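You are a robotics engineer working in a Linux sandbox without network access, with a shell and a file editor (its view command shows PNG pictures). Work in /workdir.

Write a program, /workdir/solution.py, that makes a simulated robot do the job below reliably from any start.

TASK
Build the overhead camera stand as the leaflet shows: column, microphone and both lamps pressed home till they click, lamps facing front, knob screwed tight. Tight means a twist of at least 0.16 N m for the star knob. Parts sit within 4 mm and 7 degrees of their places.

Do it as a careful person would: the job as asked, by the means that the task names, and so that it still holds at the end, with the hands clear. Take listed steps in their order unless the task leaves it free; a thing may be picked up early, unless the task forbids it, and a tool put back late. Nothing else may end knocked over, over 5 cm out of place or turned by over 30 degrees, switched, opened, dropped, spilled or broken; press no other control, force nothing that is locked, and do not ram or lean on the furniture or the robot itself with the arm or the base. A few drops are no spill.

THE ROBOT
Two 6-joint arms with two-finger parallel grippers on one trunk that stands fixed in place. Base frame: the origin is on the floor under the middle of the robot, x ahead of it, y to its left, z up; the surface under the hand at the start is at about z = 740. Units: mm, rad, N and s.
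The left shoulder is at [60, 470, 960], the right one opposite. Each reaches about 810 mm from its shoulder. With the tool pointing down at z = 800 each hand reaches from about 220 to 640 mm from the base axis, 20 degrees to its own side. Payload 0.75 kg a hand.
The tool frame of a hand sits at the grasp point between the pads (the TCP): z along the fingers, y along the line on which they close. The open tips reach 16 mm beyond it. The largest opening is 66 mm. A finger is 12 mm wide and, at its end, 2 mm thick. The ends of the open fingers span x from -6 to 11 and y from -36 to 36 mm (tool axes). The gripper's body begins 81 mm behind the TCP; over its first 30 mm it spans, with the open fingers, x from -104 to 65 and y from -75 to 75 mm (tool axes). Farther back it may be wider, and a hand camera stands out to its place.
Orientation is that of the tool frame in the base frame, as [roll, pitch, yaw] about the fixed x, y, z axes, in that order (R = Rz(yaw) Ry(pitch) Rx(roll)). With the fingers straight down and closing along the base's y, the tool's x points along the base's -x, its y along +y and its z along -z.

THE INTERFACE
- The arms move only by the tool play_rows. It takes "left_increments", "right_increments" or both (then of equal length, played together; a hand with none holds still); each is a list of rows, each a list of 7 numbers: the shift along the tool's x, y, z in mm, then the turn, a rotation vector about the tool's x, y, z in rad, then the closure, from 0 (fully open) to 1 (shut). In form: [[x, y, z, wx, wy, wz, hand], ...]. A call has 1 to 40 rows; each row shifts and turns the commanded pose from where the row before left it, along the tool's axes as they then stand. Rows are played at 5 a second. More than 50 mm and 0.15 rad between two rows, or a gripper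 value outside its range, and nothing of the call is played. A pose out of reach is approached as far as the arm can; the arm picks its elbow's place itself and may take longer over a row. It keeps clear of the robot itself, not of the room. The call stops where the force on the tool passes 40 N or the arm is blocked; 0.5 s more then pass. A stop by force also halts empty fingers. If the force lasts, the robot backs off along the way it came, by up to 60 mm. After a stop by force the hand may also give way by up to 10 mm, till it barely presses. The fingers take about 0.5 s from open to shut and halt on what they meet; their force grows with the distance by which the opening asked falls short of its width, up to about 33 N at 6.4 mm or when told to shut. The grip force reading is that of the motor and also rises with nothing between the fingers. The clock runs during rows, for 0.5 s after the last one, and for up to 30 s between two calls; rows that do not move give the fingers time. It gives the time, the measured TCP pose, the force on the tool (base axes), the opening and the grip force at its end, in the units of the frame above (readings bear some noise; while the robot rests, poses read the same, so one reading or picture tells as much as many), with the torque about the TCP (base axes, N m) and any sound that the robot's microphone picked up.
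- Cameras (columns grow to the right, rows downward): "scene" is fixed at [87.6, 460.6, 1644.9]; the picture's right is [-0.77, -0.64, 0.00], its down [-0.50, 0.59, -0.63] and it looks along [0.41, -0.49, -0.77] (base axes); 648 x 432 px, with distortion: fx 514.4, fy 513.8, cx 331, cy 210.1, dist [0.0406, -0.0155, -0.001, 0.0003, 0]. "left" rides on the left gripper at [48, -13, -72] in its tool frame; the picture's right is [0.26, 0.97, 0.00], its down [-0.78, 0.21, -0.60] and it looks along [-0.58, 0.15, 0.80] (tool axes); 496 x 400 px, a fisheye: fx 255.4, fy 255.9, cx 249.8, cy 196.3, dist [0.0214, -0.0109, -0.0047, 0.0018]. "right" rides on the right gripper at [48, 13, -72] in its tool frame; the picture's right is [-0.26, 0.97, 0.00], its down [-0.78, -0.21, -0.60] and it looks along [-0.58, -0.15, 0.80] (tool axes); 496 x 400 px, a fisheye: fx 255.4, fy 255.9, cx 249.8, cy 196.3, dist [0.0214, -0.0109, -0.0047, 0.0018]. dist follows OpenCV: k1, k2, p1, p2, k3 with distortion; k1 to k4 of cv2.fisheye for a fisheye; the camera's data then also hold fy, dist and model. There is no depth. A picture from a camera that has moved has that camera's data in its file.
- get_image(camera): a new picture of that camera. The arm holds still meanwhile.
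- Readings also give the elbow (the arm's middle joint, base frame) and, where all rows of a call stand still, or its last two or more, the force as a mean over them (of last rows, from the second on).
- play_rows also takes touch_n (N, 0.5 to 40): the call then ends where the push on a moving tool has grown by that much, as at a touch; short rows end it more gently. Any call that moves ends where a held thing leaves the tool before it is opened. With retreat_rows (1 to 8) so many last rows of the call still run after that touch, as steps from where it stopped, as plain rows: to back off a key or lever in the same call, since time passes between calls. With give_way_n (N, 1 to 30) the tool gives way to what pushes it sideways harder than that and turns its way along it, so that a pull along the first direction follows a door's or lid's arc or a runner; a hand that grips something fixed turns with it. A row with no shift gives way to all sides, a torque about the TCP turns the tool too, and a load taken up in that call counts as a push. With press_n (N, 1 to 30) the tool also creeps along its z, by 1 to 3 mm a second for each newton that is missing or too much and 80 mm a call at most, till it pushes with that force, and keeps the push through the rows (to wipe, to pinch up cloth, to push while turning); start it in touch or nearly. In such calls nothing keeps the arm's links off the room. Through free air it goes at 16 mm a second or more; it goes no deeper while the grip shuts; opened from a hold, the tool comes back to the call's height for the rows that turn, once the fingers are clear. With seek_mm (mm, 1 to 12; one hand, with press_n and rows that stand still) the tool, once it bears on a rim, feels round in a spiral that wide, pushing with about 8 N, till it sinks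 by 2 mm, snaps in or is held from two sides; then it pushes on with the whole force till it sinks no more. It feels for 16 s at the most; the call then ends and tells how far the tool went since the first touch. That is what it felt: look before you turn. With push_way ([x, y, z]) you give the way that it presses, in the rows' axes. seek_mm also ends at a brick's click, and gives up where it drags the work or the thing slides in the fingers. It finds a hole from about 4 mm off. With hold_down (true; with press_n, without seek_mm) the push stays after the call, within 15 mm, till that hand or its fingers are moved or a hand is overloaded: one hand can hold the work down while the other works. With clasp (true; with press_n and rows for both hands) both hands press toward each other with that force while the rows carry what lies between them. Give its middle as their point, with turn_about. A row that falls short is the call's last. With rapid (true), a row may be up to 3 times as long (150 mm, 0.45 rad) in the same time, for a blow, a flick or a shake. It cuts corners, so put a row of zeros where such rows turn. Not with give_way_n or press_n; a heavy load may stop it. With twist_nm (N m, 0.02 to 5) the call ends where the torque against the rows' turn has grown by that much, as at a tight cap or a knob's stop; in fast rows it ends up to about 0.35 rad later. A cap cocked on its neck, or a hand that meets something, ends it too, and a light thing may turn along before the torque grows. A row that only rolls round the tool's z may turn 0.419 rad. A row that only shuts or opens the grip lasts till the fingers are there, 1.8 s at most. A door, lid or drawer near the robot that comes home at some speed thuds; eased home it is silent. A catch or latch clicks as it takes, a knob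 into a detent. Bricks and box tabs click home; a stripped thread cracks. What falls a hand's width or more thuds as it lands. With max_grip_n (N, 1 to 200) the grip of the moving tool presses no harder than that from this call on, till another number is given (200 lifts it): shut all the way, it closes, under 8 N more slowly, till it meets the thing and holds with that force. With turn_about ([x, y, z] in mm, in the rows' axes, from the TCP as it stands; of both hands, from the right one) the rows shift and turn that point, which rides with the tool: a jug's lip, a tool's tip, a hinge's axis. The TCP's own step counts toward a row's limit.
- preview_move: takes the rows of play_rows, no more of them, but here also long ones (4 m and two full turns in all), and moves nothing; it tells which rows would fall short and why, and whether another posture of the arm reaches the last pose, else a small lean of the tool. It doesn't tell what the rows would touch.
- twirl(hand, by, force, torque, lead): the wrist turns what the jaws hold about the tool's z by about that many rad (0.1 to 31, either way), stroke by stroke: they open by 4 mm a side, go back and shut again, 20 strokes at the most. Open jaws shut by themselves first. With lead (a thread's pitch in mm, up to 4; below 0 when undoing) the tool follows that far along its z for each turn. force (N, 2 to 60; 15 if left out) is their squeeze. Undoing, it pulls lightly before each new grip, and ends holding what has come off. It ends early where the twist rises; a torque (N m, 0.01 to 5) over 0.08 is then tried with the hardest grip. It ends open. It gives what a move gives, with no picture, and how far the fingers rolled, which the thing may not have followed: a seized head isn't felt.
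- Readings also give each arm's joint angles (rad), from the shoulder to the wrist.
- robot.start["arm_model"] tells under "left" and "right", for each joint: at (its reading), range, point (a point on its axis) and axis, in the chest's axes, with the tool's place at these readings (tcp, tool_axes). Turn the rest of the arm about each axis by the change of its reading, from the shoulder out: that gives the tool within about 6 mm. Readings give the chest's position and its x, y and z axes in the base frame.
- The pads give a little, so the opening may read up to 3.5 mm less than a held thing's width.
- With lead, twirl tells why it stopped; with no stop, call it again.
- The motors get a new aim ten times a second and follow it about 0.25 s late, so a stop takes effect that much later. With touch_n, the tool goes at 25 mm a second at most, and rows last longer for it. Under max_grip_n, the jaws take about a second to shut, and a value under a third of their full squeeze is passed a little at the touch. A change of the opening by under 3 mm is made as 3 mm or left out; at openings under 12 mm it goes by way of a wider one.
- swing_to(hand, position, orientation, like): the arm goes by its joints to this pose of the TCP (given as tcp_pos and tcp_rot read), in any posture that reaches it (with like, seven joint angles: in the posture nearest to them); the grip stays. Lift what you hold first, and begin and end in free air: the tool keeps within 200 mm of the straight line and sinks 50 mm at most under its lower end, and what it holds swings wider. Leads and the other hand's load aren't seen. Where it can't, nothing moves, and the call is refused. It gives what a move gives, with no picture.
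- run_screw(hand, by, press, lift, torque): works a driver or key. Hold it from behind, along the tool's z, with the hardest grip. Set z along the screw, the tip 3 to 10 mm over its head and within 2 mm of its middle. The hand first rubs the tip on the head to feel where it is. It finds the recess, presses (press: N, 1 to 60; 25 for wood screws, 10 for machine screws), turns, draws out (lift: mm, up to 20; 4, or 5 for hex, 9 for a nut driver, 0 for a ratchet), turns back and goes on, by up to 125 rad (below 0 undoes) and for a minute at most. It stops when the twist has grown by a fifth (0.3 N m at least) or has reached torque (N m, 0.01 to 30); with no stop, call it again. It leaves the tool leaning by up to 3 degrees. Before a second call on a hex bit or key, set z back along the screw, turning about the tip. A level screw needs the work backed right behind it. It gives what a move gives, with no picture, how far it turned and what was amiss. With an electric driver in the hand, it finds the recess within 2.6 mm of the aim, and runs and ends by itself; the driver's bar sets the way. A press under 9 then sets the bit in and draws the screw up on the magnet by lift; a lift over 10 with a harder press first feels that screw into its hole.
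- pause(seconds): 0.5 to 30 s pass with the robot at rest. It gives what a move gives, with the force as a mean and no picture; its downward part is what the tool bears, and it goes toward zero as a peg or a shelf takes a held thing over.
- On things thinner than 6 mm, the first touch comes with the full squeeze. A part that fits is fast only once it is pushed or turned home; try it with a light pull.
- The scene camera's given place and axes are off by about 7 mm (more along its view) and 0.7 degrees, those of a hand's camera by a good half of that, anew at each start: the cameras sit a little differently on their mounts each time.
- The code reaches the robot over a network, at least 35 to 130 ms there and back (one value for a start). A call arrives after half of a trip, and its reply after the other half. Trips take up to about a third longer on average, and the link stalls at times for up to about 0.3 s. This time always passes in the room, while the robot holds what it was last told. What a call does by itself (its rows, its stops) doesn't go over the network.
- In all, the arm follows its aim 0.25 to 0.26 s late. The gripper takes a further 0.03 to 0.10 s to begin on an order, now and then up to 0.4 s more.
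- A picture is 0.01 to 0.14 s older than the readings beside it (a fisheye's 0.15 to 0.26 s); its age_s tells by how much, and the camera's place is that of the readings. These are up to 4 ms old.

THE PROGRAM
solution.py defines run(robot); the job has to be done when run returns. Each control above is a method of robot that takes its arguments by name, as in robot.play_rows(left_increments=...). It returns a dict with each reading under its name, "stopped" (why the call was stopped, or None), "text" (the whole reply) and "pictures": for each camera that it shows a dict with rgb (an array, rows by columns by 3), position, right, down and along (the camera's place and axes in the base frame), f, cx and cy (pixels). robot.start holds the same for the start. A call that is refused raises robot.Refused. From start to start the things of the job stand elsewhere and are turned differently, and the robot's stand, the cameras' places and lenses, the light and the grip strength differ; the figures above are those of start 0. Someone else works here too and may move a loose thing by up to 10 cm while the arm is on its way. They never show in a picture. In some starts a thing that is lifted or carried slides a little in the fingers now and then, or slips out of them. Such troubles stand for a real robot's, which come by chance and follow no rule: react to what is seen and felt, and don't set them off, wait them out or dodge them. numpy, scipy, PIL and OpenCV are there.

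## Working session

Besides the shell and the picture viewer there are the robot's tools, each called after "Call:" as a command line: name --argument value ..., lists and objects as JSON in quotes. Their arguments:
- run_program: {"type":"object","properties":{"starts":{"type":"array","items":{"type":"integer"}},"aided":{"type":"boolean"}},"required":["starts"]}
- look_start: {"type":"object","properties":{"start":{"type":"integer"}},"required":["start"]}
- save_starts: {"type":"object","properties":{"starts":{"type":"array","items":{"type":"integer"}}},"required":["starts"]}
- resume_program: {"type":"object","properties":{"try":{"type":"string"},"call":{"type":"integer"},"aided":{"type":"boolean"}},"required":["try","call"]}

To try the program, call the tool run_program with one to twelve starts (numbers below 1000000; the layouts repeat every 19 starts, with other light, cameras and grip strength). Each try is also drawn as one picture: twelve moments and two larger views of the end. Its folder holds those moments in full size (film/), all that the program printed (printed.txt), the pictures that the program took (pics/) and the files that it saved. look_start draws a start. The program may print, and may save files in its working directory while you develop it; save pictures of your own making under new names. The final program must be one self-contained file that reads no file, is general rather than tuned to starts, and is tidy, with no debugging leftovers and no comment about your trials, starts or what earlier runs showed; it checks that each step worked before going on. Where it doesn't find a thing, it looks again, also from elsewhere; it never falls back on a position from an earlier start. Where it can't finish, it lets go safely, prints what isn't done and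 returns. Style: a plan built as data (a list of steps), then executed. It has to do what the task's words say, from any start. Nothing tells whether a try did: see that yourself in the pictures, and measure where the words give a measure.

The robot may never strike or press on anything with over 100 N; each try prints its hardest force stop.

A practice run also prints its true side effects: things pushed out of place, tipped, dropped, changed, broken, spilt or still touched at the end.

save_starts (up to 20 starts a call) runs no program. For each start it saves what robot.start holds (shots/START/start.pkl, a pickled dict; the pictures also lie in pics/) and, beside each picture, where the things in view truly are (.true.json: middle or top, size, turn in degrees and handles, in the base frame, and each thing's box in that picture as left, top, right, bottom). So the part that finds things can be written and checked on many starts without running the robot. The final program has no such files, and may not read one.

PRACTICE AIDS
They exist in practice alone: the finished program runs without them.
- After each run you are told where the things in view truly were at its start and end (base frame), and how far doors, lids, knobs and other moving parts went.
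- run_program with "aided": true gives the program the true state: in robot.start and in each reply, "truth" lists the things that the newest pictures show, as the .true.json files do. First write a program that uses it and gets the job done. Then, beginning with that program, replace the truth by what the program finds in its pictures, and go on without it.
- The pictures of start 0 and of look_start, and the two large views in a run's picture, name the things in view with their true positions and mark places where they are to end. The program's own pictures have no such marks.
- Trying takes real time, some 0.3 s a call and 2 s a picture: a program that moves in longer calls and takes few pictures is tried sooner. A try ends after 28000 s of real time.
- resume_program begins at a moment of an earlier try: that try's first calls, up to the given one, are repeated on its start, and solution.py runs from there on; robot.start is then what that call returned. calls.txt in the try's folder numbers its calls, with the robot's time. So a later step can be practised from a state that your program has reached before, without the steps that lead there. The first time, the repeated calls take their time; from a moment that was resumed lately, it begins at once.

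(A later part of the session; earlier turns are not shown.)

```bash
cd /workdir; cat src/i_job.py
```

```text
# ---------------------------------------------------------------- the job
class Seat:
    """A part's place on its carrier. Heights count from there: at `over` the part is clear of the carrier, at
    `entry` it meets the rim of the fit, at `rest` it bears before it is pressed or screwed, and from `fall`
    it may be let slide where the hand can't follow. Its play is in mm, degrees of tilt and degrees of turn."""

    def __init__(self, carrier, place, over, entry, rest=0.0, fall=0, play=(0.5, 1.0, 2.0)):
        self.carrier, self.place = carrier, np.array(place, float)
        self.over, self.entry, self.rest, self.falls = over, entry, rest, range(0, fall + 1, 6)
        self.inside = max(entry - 4.5, (entry + rest) / 2)
        self.play = spread(play[0], 0.7, *play[1:])

    def on(self, carrier, height=0.0, aside=(0, 0)):
        return carrier.T @ pose(self.place + (*aside, height))

    def miss(self, carrier, part):
        return carry(inv(self.on(carrier)), part.T[:3, 3])


def skew(carrier, part):
    """By how many degrees a part is turned from the way in which it belongs on its carrier."""
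    if not HABITS[part.kind][0]:
        return tilt_of(inv(carrier.T) @ part.T)
    return min(apart(carrier.T @ twin, part.T)[1] for twin in twins(part.kind))


SEATS = {
    'battery': Seat('base', (48.1, -45, 18), 18, 18, play=(0.6, 1.0, 1.5)),
    'column': Seat('base', (0, 20, 18), 34, 34, 1.0, play=(0.2, 0.3, 0.4)),
    'short spacer': Seat('column', (0, 0, 34), 126, 112, fall=42),
    'lamp bar': Seat('column', (0, 0, 56), 104, 90, fall=24, play=(0.5, 1.8, 2.2)),
    'left lamp': Seat('lamp bar', (-78, 0, 12), 8, 8, 1.5),
    'right lamp': Seat('lamp bar', (78, 0, 12), 8, 8, 1.5),
    'long spacer': Seat('column', (0, 0, 82), 78, 64, fall=12),
    'boom': Seat('column', (0, 0, 122), 38, 24, play=(0.5, 1.8, 2.2)),
    'knob': Seat('column', (0, 0, 148), 12, 12, 7.6, play=(0.5, 0.7, 20)),
    'counterweight': Seat('boom', (0, 60, 12), 18, 18),
    'microphone': Seat('boom', (0, -55, 12), 8, 8, 1.5),
    'camera': Seat('boom', (0, -112, 4), 23, 12, play=(0.7, 1.0, 1.5)),
}

# For each kind that clicks home: the height at which the fingertips press it, and their opening.
PRESSES = {'column': (146, 11.0), 'lamp': (36, 0.0), 'microphone': (45, 6.0)}
ASIDES = (0, 0), (0, 0), (2.5, 0), (-2.5, 0), (0, 2.5), (0, -2.5), (3, 3), (-3, -3), (3, -3), (-3, 3)
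ASTRAY, TIGHT, STROKE = 8.0, 0.25, 2.1

PLAN = [
    ('find', 'base'),
    ('site', 'base'),
    ('fit', 'battery'),
    ('fit', 'column'),
    ('press', 'column'),
    ('fit', 'short spacer'),
    ('fit', 'lamp bar'),
    ('fit', 'left lamp'),
    ('press', 'left lamp'),
    ('fit', 'right lamp'),
    ('press', 'right lamp'),
    ('fit', 'long spacer'),
    ('fit', 'boom'),
    ('fit', 'knob'),
    ('tighten', 'knob'),
    ('fit', 'counterweight'),
    ('fit', 'microphone'),
    ('press', 'microphone'),
    ('fit', 'camera'),
]


class Job(Bench):

    def execute(self, plan):
        """Do the steps in their order, each with a few tries. Gives those that are left undone."""
        for done, (action, name) in enumerate(plan):
            for _ in range(5):
                if self.attempt(getattr(self, 'do_' + action), self.parts[name]):
                    break
                self.attempt(self.recover)
            else:
                return plan[done:]
        return []

    def attempt(self, action, *arguments):
        try:
            action(*arguments)
        except (Trouble, ValueError) as trouble:
            print('Trouble:', trouble)
            return False
        return True

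    def do_find(self, _):
        self.survey()

    def stand_cost(self, poses):
        """How badly the base would stand at some poses: the knob needs an upright hand, and the parts need room."""
        def placed(points):
            return np.asarray(points) @ poses[:, :3, :3].transpose(0, 2, 1) + poses[:, None, :3, 3]

        socket, skin = placed([SEATS['column'].place])[:, 0, :2], self.base.shape.skin
        near, far = np.sort([np.linalg.norm(socket - arm.shoulder[:2], axis=1) for arm in self.arms], axis=0)
        rim = placed(skin[(skin[:, 2] == 16) & (np.abs(skin[:, :2]) > [79, 69]).any(1)])
        room = np.min([shape.distance(carry(inv(T), rim.reshape(-1, 3))).reshape(len(poses), -1).min(1)
                       for shape, T in self.bodies(self.base)], axis=0)
        edge = rim[..., 0].min(1) - self.boards['right'].T[0, 3] + TABLE_EDGE
        faults = np.array([(near - 532) / 12, (far - 590) / 45, (28 - room) / 12, (22 - edge) / 8])
        return (np.maximum(faults, 0) ** 2).sum(0) + 50 * (room < 4)

    def better_site(self):
        """The nudge that would bring the base to a better place, or None."""
        here = self.base.T
        askew = np.radians(wrap(-90 - yaw_of(here)))
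        ways = np.array(list(product(range(24, -241, -12), range(-120, 121, 12), [0], [0], [0], (0, askew / 2, askew))))
        costs = self.stand_cost(np.array([nudged(here, way) for way in ways]))
        costs += np.linalg.norm(ways * [1, 2.5, 0, 0, 0, 150], axis=1) / 250
        now = self.stand_cost(here[None])[0]
        for i in np.argsort(costs):
            if costs[i] > now - 0.6:
                return None
            if self.stand_cost(np.array([nudged(here, ways[i] * n / 8) for n in range(1, 8)])).max() < now + 25:
                return ways[i]

    def plan_drag(self):
        base, way, options = self.base, self.better_site(), []
        for arm, hold in product(self.arms, holds('base', base.T) if way is not None else []):
            T = base.T @ hold.tool
            weak = 4 * (abs(T[:3, 1] @ unit(way[:3])) < 0.7) + 3 * (hold.cost > 0.3)
            sideways = unit(way[:3]) @ unit(np.cross(EZ, T[:3, 3] - arm.shoulder))
            goal = nudged(base.T, way / max(1, norm(way[:3]) / (40 if weak else 80), abs(way[5]) / 0.25))
            cost = strain(arm, T, backed(T, STAND_OFF), goal @ hold.tool)
            if np.isfinite(cost):
                extra, opening = self.rate_pick(arm, base, base.T, hold, self.bodies())
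                cost += extra + weak + 4 * sideways ** 2 + 0.1 * np.abs(arm.solve(T) - arm.joints).sum()
                options.append(SimpleNamespace(cost=cost, arm=arm, lying=base.T, hold=hold, opening=opening, seat=goal))
        return min((o for o in options if np.isfinite(o.cost)), key=lambda o: o.cost, default=None)

    def do_site(self, base):
        """Draw the base to where both arms can work on it."""
        for _ in range(6):
            if self.better_site() is None:
                return
            move = self.take(base, self.plan_drag)
            arm = move.arm
            local = inv(arm.T) @ base.T
            goal = move.seat @ inv(local)
            push = arm.give(12 * unit(gap(goal, arm.T)[:3]))
            for _ in range(3):
                if not arm.glide(goal, free=False, push=push) or apart(goal, arm.T)[0] < 5:
                    break
                push = push + 0.6 * (arm.solve(goal) - arm.joints)
            moved = arm.T @ local
            self.put(base, flat(*moved[:2, 3], TABLE, yaw_of(moved)), spread(5, 0.3, 0.1, 4))
            self.let_go(arm)
            if base not in self.look(arm, base).fits:
                self.search(base)

    def do_fit(self, part):
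        """Take a part, if need be by way of a rest on the table, and put it in its seat."""
        seat = SEATS[part.name]
        carrier = self.parts[seat.carrier]

        def threaded():
            miss = seat.miss(carrier, part)
            return norm(miss[:2]) < 6 and -5 < miss[2] < seat.over + 5 and skew(carrier, part) < 15

        def plan():
            seats = [seat.on(carrier) @ twin for twin in twins(part.kind)]
            if threaded():
                seats = [min(seats, key=lambda T: apart(T, part.T)[1])]
            move = self.plan_move(part, part.T, seats, seat.over + 12, seat.falls)
            return move or self.plan_detour(part, seats, seat.over + 12, seat.falls)

        for arm in self.arms:
            arm.heard = ''
        for _ in range(4):
            if part.seated:
                return
            move = self.take(part, plan)
            arm = move.arm
            if not threaded():
                arm.glide(raised(arm.T, LIFT), step=8, free=False)
            self.look(arm, part)
            if apart(move.seat, seat.on(carrier))[0] > 30:
                self.set_down(arm, move.seat)
                continue
            twin = min(twins(part.kind), key=lambda twin: apart(carrier.T @ twin, move.seat)[1])
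            Fitting(self, arm, seat, twin).run(threaded())
            top = max(seat.miss(carrier, part)[2], seat.rest) + 4
            self.let_go(arm)
            self.confirm(part, arm, np.arange(seat.rest, top, 5))
        raise Trouble(f'the {part.name} could not be fitted')

    def confirm(self, part, arm, heights):
        """See that a part is in its seat, at the first of some heights; if not, see where it is."""
        seat = SEATS[part.name]
        carrier = self.parts[seat.carrier]
        loose = np.maximum(seat.play, spread(1.2, 2.2, 1.2, 2))
        self.put(part, seat.on(carrier, heights[0]), loose, carrier)
        part.home, views = None, [self.look(arm, carrier)]
        for _ in range(3):
            guesses = [seat.on(carrier, height) for height in heights]
            if self.choose(part, views, guesses, 0.25 if part.kind in ('column', 'knob') else 0.42, carrier, loose):
                miss = seat.miss(carrier, part)
                if norm(miss[:2]) < 4 and abs(miss[2] - heights[0]) < 4.5 and skew(carrier, part) < 7:
                    part.home, part.play = pose(seat.place + heights[0] * EZ), seat.play
                    if part.kind not in ('lamp bar', 'boom'):
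                        self.put(part, carrier.T @ part.home, part.play, carrier)
                    return
                if len(views) > 1:
                    raise Trouble(f'the {part.name} is not down in its seat')
            views += self.look_at(part.middle, 190, carrier, unlike=[view.T for view in views])
        self.search(part)
        raise Trouble(f'the {part.name} has left its seat')

    def reach_over(self, part, point, height, leans, opening):
        """Bring a point of a hand above a part, look, and give the arm and the tool's pose in the part's axes."""
        for choice in leans:
            turns = [facing(heading, lean) for heading in range(-180, 180, 10) for lean in choice]
            poses = np.array([pose(carry(part.T, height * EZ) - R @ point, R) for R in turns])
            arm, T = self.best_pose(poses, opening, self.arms, self.bodies(part), 28)
            if arm:
                break
        else:
            raise Trouble(f'the {part.name} is out of reach')
        hold = inv(part.T) @ T
        self.approach(arm, lambda: raised(part.T @ hold, 28), part)
        arm.grip(opening)
        return arm, hold

    def clicked(self):
        return any(sound in arm.heard for arm in self.arms for sound in ('snap', 'click'))

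    def do_press(self, part):
        """Push a part home with the fingertips until it clicks."""
        if not part.seated:
            self.do_fit(part)
        top, opening = PRESSES[part.kind]
        for _ in range(3):
            if self.clicked():
                return
            arm, hold = self.reach_over(part, TIP, top, [range(0, 41, 5)], opening)
            arm.settle(raised(part.T @ hold, 6), 1.5, TIP, step=6)
            touch = arm.solve(part.T @ hold)
            give = arm.give(-EZ)
            for forces in ((0, 0, 0, 4, 8, 12), (15, 18, 21), (24, 27, 29), (32, 35, 38, 41)):
                if not arm.follow([touch + give * force for force in forces], free=False) or self.clicked():
                    break
            arm.bear(0)
            arm.shift(raised(arm.T, 28))
            self.widen(arm)
            self.confirm(part, arm, [0.0])
        if not self.clicked():
            print(f'The {part.name} is down in its seat, but no click was heard.')

    def do_tighten(self, knob):
        """Spin the knob down with a light grip, then twist it tight with a hard one."""
        if not knob.seated:
            self.do_fit(knob)
        seat, bound = SEATS['knob'], False
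        for _ in range(8):
            arm, hold = self.reach_over(knob, PAD * EZ, 20, np.arange(0, 16, 3)[:, None], 46.0)
            arm.settle(knob.T @ hold, 1.5, step=6)
            if bound:
                tight = bound = self.twist(arm) and self.twist(arm, 0.3)
            else:
                tight, bound = False, self.spin(arm)
            arm.shift(raised(arm.T, 28))
            self.widen(arm)
            knob.home, knob.play = pose(seat.place + 3 * EZ), spread(0.5, 3, 0.5, 20)
            self.put(knob, knob.parent.T @ knob.home, knob.play, knob.parent)
            if knob not in self.look(arm, knob, self.parts['boom']).fits:
                self.confirm(knob, arm, [4.0])
            if tight and seat.miss(knob.parent, knob)[2] < 3:
                return self.confirm(knob, arm, [0.0])
        raise Trouble('the knob does not come tight')

    def spin(self, arm):
        """Turn the knob by some strokes, the first under a push to start its thread. Tells whether it binds."""
        opening, bound = arm.opening, False
        arm.bear(0)
        for stroke in range(5):
            arm.roll(-STROKE, 0.4)
            arm.grip(0.0, max_grip_n=10.0)
            held = not arm.empty
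            if held and not stroke:
                arm.bear(3.0)
            bound = held and not arm.roll(STROKE, 0.3, twist_nm=0.1)
            arm.grip(opening, max_grip_n=200.0)
            if bound or not held:
                break
        return bound

    def twist(self, arm, within=1.4):
        """Tells whether the knob comes tight within some angle of a slow turn."""
        opening = arm.opening
        arm.bear(0)
        arm.roll(-0.7, 0.4)
        arm.grip(0.0)
        stopped = not arm.empty and not arm.roll(0.7, 0.04, twist_nm=TIGHT) and 'torque' in arm.stopped
        tight = stopped and arm.q[5] + 0.7 < within
        arm.grip(opening)
        return tight

    def clear_off(self):
        for arm in self.arms:
            self.attempt(self.park, arm)


class Fitting:
    """The way of one held part into its seat."""

    def __init__(self, bench, arm, seat, twin):
        self.bench, self.arm, self.seat, self.twin = bench, arm, seat, twin
        self.part, self.carrier = arm.load, bench.parts[seat.carrier]

    def tool(self, height, aside=(0, 0)):
        return self.seat.on(self.carrier, height, aside) @ self.twin @ inv(self.part.local)

    @property
    def miss(self):
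        return self.seat.miss(self.carrier, self.part)

    def look(self):
        return self.bench.look(self.arm, self.part, self.carrier)

    def run(self, threaded):
        arm, height = self.arm, self.seat.over + 12
        for _ in range(2):
            if not threaded:
                self.bench.approach(arm, partial(self.tool, height), self.part, self.carrier)
            if self.work_in():
                return
            arm.shift(raised(arm.T, height - self.miss[2]))
            threaded = False
        raise Trouble(f'the {self.part.name} would not go in')

    def work_in(self):
        """Tells whether the part has gone in. Where it sticks at the rim, it is tried anew a little aside."""
        seat, stuck = self.seat, True
        for tries, aside in enumerate(ASIDES):
            fresh = stuck and self.miss[2] > seat.inside
            if fresh:
                if self.miss[2] < seat.entry + 3 and not self.rise():
                    return True
                self.line_up(aside)
                self.arm.glide(self.tool(seat.entry + 3, aside), self.tool(max(seat.entry - 8, seat.rest - 3), aside),
                               step=3, free=False)
            depth = self.depth()
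            stuck = self.sink(depth, fresh and self.miss[2] > seat.inside - 1) or not fresh
            if self.look().belied or norm(self.miss[:2]) > ASTRAY:
                return self.bench.clicked()
            if self.miss[2] < seat.inside and (self.miss[2] < depth + 5 or tries > 1):
                return True
        return False

    def rise(self):
        """Lift the part off the rim. Tells whether it comes, as it doesn't once a thread has it."""
        height = self.miss[2]
        self.arm.glide(raised(self.arm.T, 7), step=4, free=False)
        return self.seat.rest < 5 or self.miss[2] > height + 2.5

    def line_up(self, aside):
        for _ in range(3):
            self.arm.glide(self.tool(self.seat.entry + 5, aside), step=6)
            self.look()
            if norm(self.miss[:2] - aside) < 2.5 and apart(self.tool(0), self.arm.T)[1] < 2:
                break

    def depth(self):
        """The height down to which the hand can take the part."""
        bench, seat = self.bench, self.seat
        return seat.rest + bench.rate_release(self.arm, self.tool(0), self.arm.width, seat.falls,
                                              bench.bodies(self.part))[1]

    def sink(self, depth, stuck):
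        """Lower the part along the line that it has found, and stir where it sticks. Tells whether it is stuck."""
        arm, seat, stirs = self.arm, self.seat, 0
        for _ in range(12):
            height = self.miss[2]
            if height < min(depth + 2.5, seat.inside - 1):
                stuck = False
                break
            if stirs == 2 or norm(self.miss[:2]) > ASTRAY:
                break
            if stuck:
                arm.stir(self.part.local[:3, 3], 1.6 + 0.5 * stirs, 5.0)
                stuck = self.miss[2] > height - 2.5
                stirs = stirs + 1 if stuck else 0
            else:
                goal = max(height - (10 if height > seat.entry - 12 else 30), depth - 2)
                arm.glide(self.tool(goal, self.miss[:2]), step=6, free=False)
                stuck = self.miss[2] > goal + 5
        arm.bear(0)
        return stuck


def run(robot):
    job = Job(robot)
    undone = job.execute(PLAN)
    job.clear_off()
    print('Not done: ' + ', '.join(f'{action} the {name}' for action, name in undone) if undone else 'All is done.')
```

```bash
cd /workdir; cat src/h_job.py
```

```text
# ---------------------------------------------------------------- looking and handling
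SLIDES = spread(0.3, 0.3, 0.5, 0.5), np.r_[4, 1, 4, 0.04, 0.17, 0.04], np.r_[9, 1.5, 9, 0.1, 0.4, 0.1]
SHIFTS = spread(0.25, 0.05, 0.03, 0.15), spread(4, 0.3, 0.3, 3)


class Bench(Planner):
    """Both arms at work: looking, taking, setting down."""

    def __init__(self, robot):
        arms = [Arm(robot, side) for side in ('left', 'right')]
        self.boards = {arm.side: Thing(arm.side + ' board', 'board') for arm in arms}
        self.parts = {'base': Thing('base'), **{name: Thing(name, nest[0]) for name, nest in NESTS.items()}}
        super().__init__(arms, [*self.boards.values(), *self.parts.values()])
        self.base, self.busy = self.parts['base'], list(arms)

    def travel(self, arm, goal):
        """Go to a pose by a clear way, with the other arm out of the way."""
        for other in self.busy:
            if other is not arm:
                self.park(other)
        self.busy = [arm]
        self.go(arm, goal)

    def go(self, arm, goal):
        arm.resync()
        distance, angle = apart(goal, arm.T)
        if not (arm.glide(goal) if distance < 20 and angle < 8 else arm.follow(self.way(arm, goal), rest=3)):
            raise Trouble(f'the {arm.side} arm was stopped')

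    def park(self, arm):
        self.go(arm, pose((330, 500 * arm.outward, 1030), facing(0)))

    def snap(self, arm):
        view = arm.picture()
        mask_fingers(view)
        arm.cast = view.sort_colours(arm.cast)
        self.doubt(arm, np.full(6, 0.0012))
        return view

    def look(self, arm, *watched):
        """Take a picture and learn from all that is known in it. Its fits tell what was seen."""
        view = self.snap(arm)
        view.fits = {}
        near = [t for t in self.things if t.known and not isinstance(t.parent, Arm) and
                (t in watched or norm(t.middle - view.T[:3, 3]) < 260 + 1.2 * t.shape.size)]
        loose = sorted((t for t in near if t.root is not self.base), key=lambda t: -t.shape.size)
        for thing in loose:
            if thing not in watched:
                self.see(view, thing, least=0.45)
        self.track_stand(view, [t for t in near if t not in loose], watched)
        for thing in watched:
            if thing in loose:
                self.track(view, [thing], [partial(self.doubt, thing, sigma) for sigma in SHIFTS])
        if arm.load:
            self.track(view, [arm.load], [partial(self.doubt, arm.load, sigma, arm.load.pivot) for sigma in SLIDES])
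        return view

    def track(self, view, things, doubts):
        """Fit things, with more and more doubt of their poses until they fit well. Gives how well they do."""
        before, best = self.snapshot(), (-1.0, None, {})
        for doubt in doubts:
            doubt()
            fits = {t: fit for t in things for fit in [self.see(view, t)] if fit}
            counts = np.array([fit.count for fit in fits.values()])
            edges = counts @ [fit.edges * fit.good for fit in fits.values()] / max(counts.sum(), 1)
            if edges > best[0] + 0.06:
                best = edges, self.snapshot() if edges else before, fits
            self.restore(before)
            if not fits or edges > 0.72:
                break
        self.restore(best[1])
        self.aim(view)
        view.fits.update({t: fit for t, fit in best[2].items() if fit.good})
        return best[0]

    def track_stand(self, view, parts, watched):
        """Follow the stand by those of its parts that show best; a picture that belies it is marked."""
        def steady():
            self.doubt(self.base, SHIFTS[0])
            for part in parts:
                if part.seated:
                    self.doubt(part, part.play / 10)

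        def shaken(sigma):
            base = self.base.T
            self.put(self.base, flat(*base[:2, 3], TABLE, yaw_of(base)), sigma)
            for part in parts:
                if part.seated:
                    self.put(part, part.parent.T @ part.home, part.play, part.parent)

        self.aim(view)
        counts = {t: view.marks(t.shape, t.T, view.in_line(t.shape, t.T, self.bodies(t))).weight.sum() for t in parts}
        shown = sorted((t for t in parts if counts[t] > 25), key=lambda t: -counts[t] * (1 + (t is self.base)))
        shown = [t for i, t in enumerate(shown) if i < 4 or t in watched]
        view.stand = self.track(view, shown, [steady, partial(shaken, SHIFTS[1])])
        plain = sum(counts[t] for t in shown) > 150
        if plain and view.stand < 0.4:
            view.stand = max(view.stand, self.track(view, shown, [partial(shaken, spread(12, 0.3, 0.3, 6))]))
        view.belied = plain and view.stand < 0.25

    def look_at(self, point, distance, *watched, arms=None, unlike=()):
        arms = arms or [arm for arm in self.arms if not arm.load]
        arm, T = self.viewpoint(np.array(point, float), distance, arms, unlike)
        if arm is None:
            return []
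        self.travel(arm, T)
        if not arm.load:
            arm.grip(WIDEST)
        return [self.look(arm, *watched)]

    def approach(self, arm, goal, *watched):
        """Go to a pose that depends on the stand's, and make sure that the stand is where it is thought to be."""
        views = []
        for tries in range(4):
            self.travel(arm, goal())
            self.widen(arm)
            view = self.look(arm, *watched)
            if view.stand > 0.55 or views and views[-1].stand > 0.55 and not view.belied:
                return
            views += self.look_at(self.base.middle + 50 * EZ, 260, arms=[arm], unlike=[v.T for v in views])
            if not views or views[-1].stand < 0.4:
                self.search(self.base)
        raise Trouble('the stand is not where it is looked for')

    def gauge_fingers(self, arm):
        """Learn how the camera sits on the hand, from the outline of the fingers."""
        for _ in range(3):
            view = arm.picture()
            shape, cover = fingers_shape(arm.width, arm.mount), self.cover(view, arm)
            fit = max((view.align(shape, arm.T, cover, seed=seed) for seed in range(5)), key=lambda f: f.edges)
            if fit.edges > 0.9:
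                break
            self.go(arm, nudged(arm.T, np.r_[15, 0, 0, 0, 0, 0.25]))
        self.learn(view, arm, fit)

    def find_board(self, arm):
        board = self.boards[arm.side]
        for x, y in ((450, 270), (420, 380), (440, 160), (560, 300), (330, 280)):
            spot = np.array([x, y * arm.outward, TABLE])
            self.travel(arm, self.viewpoint(spot, 350, [arm])[1])
            if arm.cast is None:
                self.gauge_fingers(arm)
            view = self.snap(arm)
            before = self.snapshot()
            if self.find(board, [view.silhouette()], spot[:2], 200):
                board.local = board.local @ flat(0, 0, 0, 90 * round((-90 - yaw_of(board.T)) / 90))
                self.doubt(arm, np.full(6, 0.006))
                self.doubt(board, spread(3, 0, 0, 1))
                fit = self.see(view, board)
                if fit and fit.good and fit.edges > 0.7 and fit.share > 0.6:
                    return view
                self.restore(before)
        raise Trouble(f'the {board.name} is not to be seen')

    def survey(self):
        """Find the boards, the base and the parts."""
        views = []
        for arm in self.arms[::-1]:
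            views.append(self.find_board(arm))
            board = self.boards[arm.side]
            if arm.side == 'right':
                self.leaflet = board.T[:2, 3] + [135, 320]
            for x, y in ((110, 130), (-120, 130), (-20, -170)):
                views += self.look_at(board.T[:3, 3] + [x, y * arm.outward, 0], 330, arms=[arm])
            if not self.base.known:
                self.find(self.base, views[-4:], (500, 0), 250)
        for name, (_, side, nest) in NESTS.items():
            board, part = self.boards[side], self.parts[name]
            part.place = carry(board.T, nest)
            self.choose(part, views, [board.T @ pose(nest)], 0.4, board, spread(1.5, 0.7, 0.7, 2))
        for name, (_, side, _) in NESTS.items():
            if not self.parts[name].known:
                self.find(self.parts[name], views, self.boards[side].T[:2, 3], 215)
        for part in self.parts.values():
            if not part.known:
                self.search(part)
        behind = [carry(t.T, t.shape.skin)[:, 0].max() + 10 for t in self.things if t.T[1, 3] < 0]
        self.leaflet[0] = max([self.leaflet[0], *behind])

    def search(self, part):
        """Look for a part, first round its last place and then all over the bench."""
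        place, views = part.middle[:2] if part.known else part.place[:2], []
        part.home = None
        for _ in range(2):
            views += self.look_at([*place, TABLE + BOARD], 300, unlike=[v.T for v in views])
        if self.find(part, views, place, 150):
            return
        spots = [np.array([x, y]) for x in (300, 450, 600) for y in range(-520, 521, 173)]
        for spot in sorted(spots, key=lambda spot: norm(spot - place)):
            views += self.look_at([*spot, TABLE], 330)
            if self.find(part, views[-4:], spot, 170):
                return
        raise Trouble(f'the {part.name} is not to be found')

    def find_front(self, part):
        """Look at a part from one side after another until its front is known."""
        views = []
        for _ in range(5):
            if part.kind in SIDED and not part.told:
                views += self.look_at(part.middle, 190, part, unlike=[view.T for view in views])

    def take(self, part, plan):
        """Grip a part as a plan says, made anew after each look at it. Gives the move that was chosen."""
        if any(arm.load for arm in self.arms):
            raise Trouble('a hand is not free')
        seen = False
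        for _ in range(8):
            if not part.known:
                self.search(part)
            self.find_front(part)
            move = plan()
            if move is None:
                self.search(part)
                raise Trouble(f'the {part.name} cannot be gripped')
            arm, T = move.arm, move.lying @ move.hold.tool
            distance, angle = apart(backed(T, STAND_OFF), arm.T)
            if seen and distance < 14 and angle < 12:
                if self.close_on(part, move):
                    return move
                seen = False
            else:
                self.travel(arm, backed(T, STAND_OFF))
                arm.grip(WIDEST)
                seen = part in self.look(arm, part).fits
            if not seen:
                self.search(part)
        raise Trouble(f'the {part.name} could not be taken')

    def close_on(self, part, move):
        arm, hold = move.arm, move.hold
        part.local = part.local @ inv(part.T) @ move.lying
        arm.grip(move.opening)
        arm.settle(backed(part.T @ hold.tool, 22), 3.0)
        if part not in self.look(arm, part).fits or apart(part.T @ hold.tool, arm.T)[1] > 15:
            arm.shift(backed(arm.T, 25))
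            return False
        arm.settle(part.T @ hold.tool, 2.2, PAD, step=7)
        local = inv(arm.T) @ part.T
        arm.grip(0.0)
        if not -5 < arm.width - hold.width < 3:
            arm.grip(move.opening)
            arm.shift(backed(arm.T, STAND_OFF))
            return False
        if part is not self.base:
            centre, across = carry(local, hold.centre), local[:3, :3] @ hold.tool[:3, 1]
            if hold.round:
                across = unit(EY - local[1, 2] * local[:3, 2])
            R = rot(np.cross(across, EY)) @ local[:3, :3]
            part.origin, part.pivot = part.T, hold.centre
            part.parent, part.local = arm, pose(centre * [1, 0, 1] - R @ hold.centre, R)
            self.forget(part, np.full(6, 1e-3))
            self.doubt(part, np.r_[1.2, 0.6, 1.2, np.radians([1, 2.5, 1])], part.pivot)
            arm.load, part.home = part, None
        return True

    def let_go(self, arm):
        """Open the fingers, draw back, and open them wide if there is room."""
        part, width = arm.load, arm.width
        arm.bear(0)
        if part:
            self.put(part, part.T, spread(1.5, 2, 1.5, 3))
            arm.load, part.pivot = None, np.zeros(3)
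        arm.grip(min(width + 11, WIDEST))
        arm.shift(backed(arm.T, 32))
        self.widen(arm)

    def widen(self, arm):
        for opening in (WIDEST, 50.0, 30.0):
            if not arm.load and opening > arm.opening and self.room(arm, opening, [arm.T], self.bodies()) > 5:
                arm.grip(opening)

    def set_down(self, arm, rest):
        part = arm.load
        self.travel(arm, raised(rest, 20) @ inv(part.local))
        self.look(arm, part)
        arm.glide(raised(rest, -2) @ inv(part.local), step=5, free=False)
        self.let_go(arm)
        self.look(arm, part)

    def recover(self):
        """After trouble, get both hands empty and into free air."""
        for arm in self.arms:
            part = arm.load
            if part and arm.empty:
                part.place, part.parent, part.local, part.pivot, arm.load = part.middle, None, None, np.zeros(3), None
            elif part and self.clearance(carry(part.T, part.shape.skin), self.bodies(part)) < 0:
                self.let_go(arm)
            elif part:
                self.set_down(arm, self.plan_rest(arm))
            if not arm.load and self.room(arm, arm.width, [arm.T], self.bodies()) < 12:
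                self.let_go(arm)
```

```bash
cd /workdir; cat src/c_arm.py
```

```text
# ---------------------------------------------------------------- arms
UPPER_ARM, FOREARM, WRIST_TO_TCP = np.array([59.55, 0, 300]), 300.0, 199.8
ELBOW_SET = np.arctan2(UPPER_ARM[0], UPPER_ARM[2])
JOINT_LOW = np.array([-2.9, -1.7, ELBOW_SET + 0.42, -2.9, 0.22, -2.95])
JOINT_HIGH = np.array([2.9, 1.14, 2.75, 2.9, 2.08, 2.95])
JOINT_STIFFNESS = np.array([150.0, 220.0, 220.0, 80.0, 150.0, 80.0])
WIDEST = 66.0


class Trouble(Exception):
    """Something has not gone as it was meant to."""


def facing(heading, lean=0.0):
    """Tool axes with the fingers down, leant by some degrees toward a heading."""
    return turn(EZ, heading) @ turn(EY, -lean) @ np.diag([-1.0, 1.0, -1.0])


class Arm:
    """One arm. Its joints are read with constant errors, which the pictures bring to light."""

    def __init__(self, robot, side):
        self.robot, self.side = robot, side
        model = robot.start['arm_model'][side]
        self.shoulder = np.array(robot.start['chest position']) + model['point'][1]
        self.outward = np.sign(self.shoulder[1])
        self.offset, self.heard = np.zeros(6), ''
        self.read(robot.start)
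        self.bracket = inv(self.chain(self.q)[0]) @ View(robot.start['pictures'][side]).T
        self.mount = self.bracket.copy()
        self.trim = np.zeros(6)
        self.lose_aim()
        self.opening, self.load, self.cast = WIDEST, None, None

    def chain(self, q):
        """The tool's pose, its Jacobian, and the places of elbow and wrist."""
        waist = rot(EZ * q[0])
        fore = waist @ rot(EY * (q[1] + q[2]))
        rolled = fore @ rot(EZ * q[3])
        R = rolled @ rot(EY * q[4]) @ rot(EZ * q[5])
        elbow = self.shoulder + waist @ rot(EY * q[1]) @ UPPER_ARM
        wrist = elbow + FOREARM * fore[:, 2]
        p = wrist + WRIST_TO_TCP * R[:, 2]
        axes = np.array([EZ, waist[:, 1], waist[:, 1], fore[:, 2], rolled[:, 1], R[:, 2]])
        levers = p - np.array([self.shoulder, self.shoulder, elbow, wrist, wrist, wrist])
        return pose(p, R), np.vstack([np.cross(axes, levers).T, axes.T]), elbow, wrist

    def solve(self, T):
        """Joint angles for one tool pose or for many."""
        R = T[..., :3, :3]
        x, y, z = np.moveaxis(T[..., :3, 3] - WRIST_TO_TCP * R[..., 2] - self.shoulder, -1, 0)
        upper, far = norm(UPPER_ARM), np.sqrt(x * x + y * y + z * z)
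        bend = np.arccos(np.clip((far ** 2 - upper ** 2 - FOREARM ** 2) / (2 * upper * FOREARM), -1, 1))
        rise = np.arctan2(np.hypot(x, y), z) - np.arctan2(FOREARM * np.sin(bend), upper + FOREARM * np.cos(bend))
        waist, pitch = np.arctan2(y, x), rise + bend
        c, s, cp, sp = np.cos(waist), np.sin(waist), np.cos(pitch), np.sin(pitch)
        back = np.stack([c * cp, s * cp, -sp, -s, c, 0 * c, c * sp, s * sp, cp], -1)
        M = back.reshape(R.shape) @ R
        return np.stack([waist, rise - ELBOW_SET, bend + ELBOW_SET, np.arctan2(M[..., 1, 2], M[..., 0, 2]),
                         np.arccos(np.clip(M[..., 2, 2], -1, 1)), np.arctan2(M[..., 2, 1], -M[..., 2, 0])], -1)

    def room(self, q):
        """How far the joints are from their limits, in rad."""
        return np.minimum(q - self.offset - JOINT_LOW, JOINT_HIGH - q + self.offset).min(-1)

    @property
    def joints(self):
        return self.q + self.offset

    @property
    def T(self):
        return self.chain(self.joints)[0]

    def read(self, reply):
        """Take in the readings; those of the joints and of the tool's pose correct each other."""
        R = Rotation.from_euler('xyz', reply[self.side + '_tcp_rot']).as_matrix()
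        self.angles = [float(angle) for angle in reply[self.side + '_joint angles']]
        q = np.delete(self.angles, 2) * np.where([1, 0, 0, 1, 0, 1], -self.outward, 1)
        T, J = self.chain(q)[:2]
        weighted = J.T / spread(0.15, 0.15, 0.035, 0.035) ** 2
        miss = gap(pose(reply[self.side + '_tcp_pos'], R), T)
        self.q = q + np.linalg.solve(weighted @ J + np.eye(6) / 0.0005 ** 2, weighted @ miss)
        self.width = reply[self.side + '_grip_width']
        self.stopped = reply['stopped'] or ''

    def call(self, control, **arguments):
        try:
            reply = getattr(self.robot, control)(**arguments)
        except self.robot.Refused as refusal:
            raise Trouble(f'{control} was refused: {refusal}') from None
        self.heard += f" {reply.get('heard', '')}"
        return reply

    @property
    def empty(self):
        return self.width < 5 or 'left the tool' in self.stopped

    def lead(self, q, sense):
        """How far the motors' aim has to lie beyond joints that move one way (1) or the other (-1)."""
        out = UPPER_ARM[0] * np.cos(q[1]) + UPPER_ARM[2] * np.sin(q[1]) + FOREARM * np.sin(q[1] + q[2])
        sag = np.array([0, 9 - 0.0715 * out, -7, 0, 0, 0])
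        friction = np.array([2.5, 2.5 + 0.035 * out, 6, 1.5, 2.6, 2])
        return self.trim + (sag + sense * friction) / 1000

    def play(self, rows, aim, rest=2, **options):
        """Play rows that bring the motors' aim to some joint angles. Tells whether they ran to their end."""
        closure = float(np.clip(1 - self.opening / WIDEST, 0, 1))
        rows = [[*map(float, row), closure] for row in [*rows, *np.zeros((rest, 6))]]
        for i in range(0, len(rows), 40):
            self.read(self.call('play_rows', **{self.side + '_increments': rows[i:i + 40]}, **options))
            if self.stopped or self.load and self.empty:
                self.lose_aim()
                if self.load and self.empty:
                    raise Trouble(f'the {self.load.name} slipped out')
                return False
        self.aim = aim
        return True

    def command(self, aims, **options):
        """Take the motors' aim through these joint angles, a row or more for each."""
        rows, T = [], self.chain(self.aim)[0]
        for aim in aims:
            d = gap(self.chain(aim)[0], T)
            n = int(max(norm(d[:3]) / 48, norm(d[3:]) / 0.14)) + 1
            for _ in range(n):
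                rows.append((d.reshape(2, 3) @ T[:3, :3]).ravel() / n)
                T = nudged(T, d / n)
        return self.play(rows, self.solve(T), **options)

    def roll(self, angle, step, **options):
        """Turn the last joint to an angle."""
        change = np.eye(6)[5] * (angle - self.aim[5])
        n = int(abs(change[5]) / step) + 1
        return self.play([change / n] * n, self.aim + change, rest=1, **options)

    def lose_aim(self):
        """After a stop the motors aim at about where the arm is."""
        self.aim, self.sense, self.synced = self.q.copy(), np.zeros(6), False

    def follow(self, path, free=True, push=0.0, **options):
        """Go through these joint angles, aiming beyond them by what friction holds back and a push takes."""
        here, aims = self.q, []
        for q in np.asarray(path) - self.offset:
            self.sense = np.clip(self.sense + (q - here) / 0.0006, -1, 1)
            aims.append(q + self.lead(q, self.sense) + push)
            here = q
        done = self.command(aims, **options)
        if done and free and self.synced:
            self.trim = np.clip(self.trim + (np.abs(self.sense) == 1) * (here - self.q) * 0.35, -0.03, 0.03)
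        return done

    def straight(self, A, B, step):
        """Joint angles along the straight way from A to B, in steps that ease off at the end."""
        d = gap(B, A)
        n = int(1.3 * max(norm(d[:3]) / step, norm(d[3:]) / 0.1)) + 1
        shares = np.sin(np.arange(1, n + 1) * np.pi / 2 / n)
        return self.solve(np.array([nudged(A, s * d) for s in shares]))

    def glide(self, *poses, step=10.0, **options):
        path = np.vstack([self.straight(A, B, step) for A, B in zip([self.T, *poses], poses)])
        if self.room(path).min() < min(-0.12, self.room(self.joints) - 0.02):
            raise Trouble('the way is out of reach')
        return self.follow(path, **options)

    def settle(self, T, within, point=(0, 0, 0), **options):
        """Glide to a pose, and again where a point of the tool has not come near enough."""
        for _ in range(3):
            if not self.glide(T, **options):
                raise Trouble(f'the {self.side} arm was stopped')
            miss = carry(T, point) - carry(self.T, point)
            if norm(miss * [1, 1, 0.7]) < within and apart(T, self.T)[1] < 1.2:
                break

    def shift(self, T):
        """Go straight toward a pose, as far as the joints allow."""
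        low, high = JOINT_LOW + self.offset - 0.12, JOINT_HIGH + self.offset + 0.1
        return self.follow(np.clip(self.straight(self.T, T, 8), low, high), free=False)

    def give(self, force):
        """How far the joints' aim has to lead for the tool to push with some force."""
        return self.chain(self.joints)[1][:3].T @ force / 1000 / JOINT_STIFFNESS

    def stir(self, point, radius, force):
        """Bear down on something while a point of the tool goes round in circles. The shoulder stays out of it."""
        T, J = self.chain(self.joints)[:2]
        weights = np.diag([1, 1, 1, 40, 40, 100.0])
        move = np.linalg.pinv(weights @ lever(carry(T, point) - T[:3, 3]) @ J * [1, 0, 1, 1, 1, 1]) @ weights
        count = 6 + int(2 * radius)
        angles = np.arange(2 * count + 1) * 2 * np.pi / count
        radii = radius * np.interp(angles / np.pi, [0, 0.7, 2, 3.7, 4], [0, 0.6, 0.8, 1, 0])
        circles = radii * [np.cos(angles), np.sin(angles), *np.zeros((3, len(angles))), 0.012 * np.sin(2.5 * angles)]
        push = self.give(-force * EZ)
        self.sense[1] = np.sign(push[1])
        return self.follow(self.joints + (move @ circles).T, free=False, push=push)

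    def bear(self, force):
        """Bear down on whatever the hand touches; with no force, stop pushing on it."""
        push = self.give(-force * EZ)
        self.sense = np.sign(push) * [0, 1, 1, 0, 0, 0]
        self.command([self.q + self.lead(self.q, self.sense) + push], rest=1)

    def grip(self, opening, **options):
        if opening != self.opening:
            self.opening = opening
            self.play([], self.aim, rest=3, **options)

    def resync(self):
        """In free air, give the motors an aim that is known."""
        if not self.synced:
            self.sense = np.zeros(6)
            aim = self.q + self.lead(self.q, 0)
            T = self.chain(aim)[0]
            self.read(self.call('swing_to', hand=self.side, position=T[:3, 3].tolist(), like=self.angles,
                                orientation=Rotation.from_matrix(T[:3, :3]).as_euler('xyz').tolist()))
            self.aim, self.synced = aim, True

    def picture(self):
        view = View(self.call('get_image', camera=self.side)['pictures'][self.side])
        view.arm, view.q, view.opening, view.T = self, self.q, self.width, self.T @ self.mount
        return view
```

```bash
cd /workdir; cat src/f_world.py
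```

```text
# ---------------------------------------------------------------- what is known of the bench
class Thing:
    """A part or a board. Its pose is kept relative to what carries it: a hand, a part, or nothing.
    A part that is built in has a home on its carrier, and some play there. A part whose outline is the
    same from front and back is told once its colours have shown which is which."""

    def __init__(self, name, kind=None):
        self.name, self.kind = name, kind or name
        self.shape = SHAPES[self.kind]
        self.parent, self.local, self.pivot = None, None, np.zeros(3)
        self.home, self.play, self.place = None, None, np.array([450.0, 0, TABLE])
        self.told, self.origin = False, None

    @property
    def known(self):
        return self.local is not None and (not isinstance(self.parent, Thing) or self.parent.known)

    @property
    def seated(self):
        return self.home is not None

    @property
    def root(self):
        return self.parent.root if isinstance(self.parent, Thing) else self

    @property
    def T(self):
        return self.local if self.parent is None else self.parent.T @ self.local

    @property
    def middle(self):
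        return carry(self.T, self.shape.bounds.mean(0))


class Belief:
    """A Kalman filter over the arms' joint errors, the cameras' mounts and the things' poses."""

    def __init__(self, arms, things):
        self.arms, self.things = arms, things
        keys = [*arms, *[(arm, 'mount') for arm in arms], *things]
        self.slot = {key: slice(6 * i, 6 * i + 6) for i, key in enumerate(keys)}
        self.P = np.eye(6 * len(keys))
        for arm in arms:
            self.forget(arm, np.full(6, 0.035))
            self.forget((arm, 'mount'), spread(4.5, 4.5, 0.35, 0.35))

    def forget(self, key, sigma):
        i = self.slot[key]
        self.P[i, :], self.P[:, i] = 0, 0
        self.doubt(key, sigma)

    def doubt(self, key, sigma, pivot=None):
        """Add to the uncertainty; a pivot is the point of a thing about which it may have turned."""
        M = np.diag(sigma) if pivot is None else lever(-key.local[:3, :3] @ pivot) * sigma
        self.P[self.slot[key], self.slot[key]] += M @ M.T

    def put(self, thing, T, sigma, parent=None):
        thing.parent, thing.local = parent, T if parent is None else inv(parent.T) @ T
        self.forget(thing, sigma)

    def bodies(self, *without):
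        return [(t.shape, t.T) for t in self.things if t.known and t not in without]

    def aim(self, view):
        view.T = view.arm.chain(view.q + view.arm.offset)[0] @ view.arm.mount

    def effect(self, view, thing, origin):
        """How errors in the state show as a nudge of a thing (or the fingers) in front of a camera."""
        A = np.zeros((6, len(self.P)))
        tool, J = view.arm.chain(view.q + view.arm.offset)[:2]
        A[:, self.slot[view.arm, 'mount']] = -lever(origin - view.T[:3, 3]) @ np.kron(np.eye(2), tool[:3, :3])
        while isinstance(thing, Thing):
            axes = np.eye(3) if thing.parent is None else thing.parent.T[:3, :3]
            A[:, self.slot[thing]] = lever(origin - thing.T[:3, 3]) @ np.kron(np.eye(2), axes)
            thing = thing.parent
        if thing is not view.arm:
            A[:, self.slot[view.arm]] = -lever(origin - tool[:3, 3]) @ J
        return A

    def cover(self, view, thing):
        A = self.effect(view, thing, thing.T[:3, 3])
        return A @ self.P @ A.T

    def learn(self, view, thing, fit):
        """Take in a fit of a thing, or of an arm's own fingers."""
        seen = inv(view.T) @ fit.T
        A = self.effect(view, thing, fit.T[:3, 3])
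        cover = A @ self.P @ A.T
        gain = self.P @ A.T @ np.linalg.inv(cover)
        for _ in range(2):
            change = gain @ gap(view.T @ seen, thing.T)
            for arm in self.arms:
                arm.offset = arm.offset + change[self.slot[arm]]
                arm.mount = nudged(arm.mount, change[self.slot[arm, 'mount']])
            for t in self.things:
                if t.local is not None:
                    t.local = nudged(t.local, change[self.slot[t]])
            self.aim(view)
        self.P -= gain @ (cover - np.linalg.inv(np.linalg.inv(cover) + fit.knowledge)) @ gain.T
        self.P = (self.P + self.P.T) / 2

    def snapshot(self):
        return (self.P.copy(), [(a.offset, a.mount) for a in self.arms],
                [(t.parent, t.local, t.told) for t in self.things])

    def restore(self, snapshot):
        self.P = snapshot[0].copy()
        for arm, state in zip(self.arms, snapshot[1]):
            arm.offset, arm.mount = state
        for t, state in zip(self.things, snapshot[2]):
            t.parent, t.local, t.told = state

    def fit(self, view, thing, guess=None):
        """The best fit of a thing in a picture; the less is known, the more tries it gets."""
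        self.aim(view)
        cover, others, best = self.cover(view, thing), self.bodies(thing), None
        doubt = np.sqrt(np.trace(cover[:3, :3]))
        for seed in range(1 + int(min(doubt / 4, 7 if thing.kind in GROUND else 2))):
            fit = view.align(thing.shape, thing.T, cover, others, best.T if best and seed % 2 else guess, seed)
            if fit and (fit.share > 0.2 or fit.count > 40):
                fit.doubt = doubt
                best = max(best or fit, fit, key=lambda f: f.score / (1 + f.spill))
            if best and (best.edges > 0.85 or best.score < 0.15):
                break
        return best

    def see(self, view, thing, guess=None, least=0.3):
        """Fit a thing in a picture and learn from the fit if it is good: the wider the doubt, the better."""
        fit = self.fit(view, thing, guess)
        if fit is not None:
            sharp = fit.edges > 0.7 and fit.agree > least / 2
            fair = fit.score > least and fit.edges > 0.4 + 0.2 * ramp(fit.doubt, 4, 10) * (guess is None)
            fit.good = fit.surprise < 6 and (sharp or fair)
            if fit.good:
                self.learn(view, thing, fit)
                if thing.kind in SIDED:
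                    self.tell_sides(view, thing, fit)
        return fit

    def tell_sides(self, view, thing, fit):
        """Turn a thing round where its colours say so."""
        others, half_turn = view.in_line(thing.shape, thing.T, self.bodies(thing)), flat(0, 0, 0, 180)
        this, that = (view.colours(thing.shape, T, others)[0] for T in (thing.T, thing.T @ half_turn))
        if that > this + 0.08:
            thing.local, fit.score = thing.local @ half_turn, fit.edges * that
        thing.told = thing.told or abs(this - that) > 0.08

    def floor(self, points):
        """The height of the table, board or base plate under each point."""
        z = np.full(len(points), TABLE)
        for t in self.things:
            if t.kind in GROUND and t.known:
                plate = t.shape.solids[0]
                z[(np.abs(carry(inv(t.T), points)[:, :2]) < plate.half[:2]).all(1)] = TABLE + plate.hi[2]
        return z

    def guesses(self, thing, views, centre, radius, lying, count):
        """Poses near a place at which the pictures have a thing's colours."""
        cell, size = 4.0, thing.shape.size
        axes = [np.arange(max(c - radius, lo) - size / 2, min(c + radius, hi) + size / 2, cell)
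                for c, lo, hi in zip(centre, (190, -680), (780, 680))]
        grid = np.stack([*np.meshgrid(*axes, indexing='ij'), np.zeros([len(a) for a in axes])], -1)
        level = thing.kind in GROUND
        grid[..., 2] = TABLE if level else self.floor(grid.reshape(-1, 3)).reshape(grid.shape[:2])
        core, pad = thing.shape.core(90 if level else 40), int(size / 2 / cell) + 2
        riders = [t for t in self.things if t.root is thing and t is not thing]
        extra = [(carry(inv(thing.T) @ t.T, point), paint) for t in riders for point, paint in t.shape.core(20)]
        core += [(point, paint) for point, paint in extra if paint not in GREYS and norm(point[:2]) < size / 2]
        others = self.bodies(thing, *riders)
        for view in views:
            self.aim(view)
        ratings = {paint: [view.unexplained(paint, others) for view in views] for paint in {p for _, p in core}}
        layers = {}

        def layer(paint, height):
            if (paint, height) not in layers:
                total, seen = 0.02 * 255 * 0.3, 0.02
                for view, rating in zip(views, ratings[paint]):
                    uv = view.pixels(grid + height * EZ).astype(np.float32)
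                    free = cv2.remap(view.free, uv, None, cv2.INTER_NEAREST)
                    total, seen = total + cv2.remap(rating, uv, None, cv2.INTER_LINEAR) * free, seen + free
                layers[paint, height] = np.pad(np.float32(total / seen / 255), pad)
            return layers[paint, height]

        found, fold = [], HABITS[thing.kind][0]
        for number, stance in enumerate(stances(thing.kind)):
            if lying != (number > 0):
                continue
            period = 360 if number else 360 / fold if fold else 1
            for yaw in np.arange(0, period, 20 if size < 100 else 5):
                T = flat(0, 0, 0, yaw) @ stance
                score = np.zeros(grid.shape[:2], np.float32)
                for point, paint in core:
                    x, y, z = carry(T, point)
                    i, j = pad + round(x / cell), pad + round(y / cell)
                    score += layer(paint, 7 * int(z / 7) + 3)[i:i + score.shape[0], j:j + score.shape[1]]
                score = cv2.GaussianBlur(score, (0, 0), 0.8) / len(core)
                for _ in range(2):
                    i, j = np.unravel_index(score.argmax(), score.shape)
                    found.append((score[i, j], number, yaw, period, shifted(T, grid[i, j])))
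                    score[max(i - 7, 0):i + 8, max(j - 7, 0):j + 8] = 0
        kept = []
        for score, number, yaw, period, T in sorted(found, key=lambda f: -f[0]):
            if score > 0.25 and not any(n == number and abs(wrap(yaw - y, period)) < min(25, 2500 / size)
                                        and apart(T, other)[0] < 25 for n, y, other in kept):
                kept.append((number, yaw, T))
        return [T for _, _, T in kept[:count]]

    def weigh(self, thing, views, guess, parent, sigma):
        """Take a thing to be near a guessed pose, or in a place on its parent, and rate that by the pictures."""
        if parent is None:
            level = thing.kind in GROUND
            tilt = 0.1 if level else 1.5 if tilt_of(guess) < 1 else 6
            sigma = spread(25, 0.3 if level else 8, tilt, min(25, 1500 / thing.shape.size))
            thing.told = False
        self.put(thing, guess, sigma, parent)
        for view in views:
            self.aim(view)
        shown = [(v.marks(thing.shape, guess, self.bodies(thing)), v) for v in views]
        shown = sorted([(m.weight.sum() * m.share, v) for m, v in shown if m.share > 0.25], key=lambda s: -s[0])
        total, count, shares = 0.0, 1e-6, 0.0
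        for i, (_, view) in enumerate(shown[:3]):
            fit = self.see(view, thing, None if i or parent else guess, least=0.15)
            if fit is not None:
                total += fit.count * fit.score / (1 + fit.spill)
                count, shares = count + fit.count, shares + fit.share
                if total / count < 0.2:
                    break
        return total / count * min(1.0, 0.55 + 0.55 * shares)

    def choose(self, thing, views, guesses, least, parent=None, sigma=None):
        """Settle on the best of some guesses, if the pictures bear it out. Gives its rating, or else 0."""
        before, best, after = self.snapshot(), 0.0, None
        for guess in guesses:
            score = self.weigh(thing, views, guess, parent, sigma) - 0.03 * (tilt_of(guess) > 10)
            if score > max(best + 0.015, least):
                best, after = score, self.snapshot()
            self.restore(before)
            if best > 0.68:
                break
        self.restore(after or before)
        return best

    def find(self, thing, views, centre, radius):
        """Search the pictures for a thing near a place."""
        upright, lying = (self.guesses(thing, views, centre, radius, *way) for way in ((False, 5), (True, 12)))
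        return self.choose(thing, views, [thing.T] * (thing.known and thing.kind == 'base') + upright + lying, 0.33)
```

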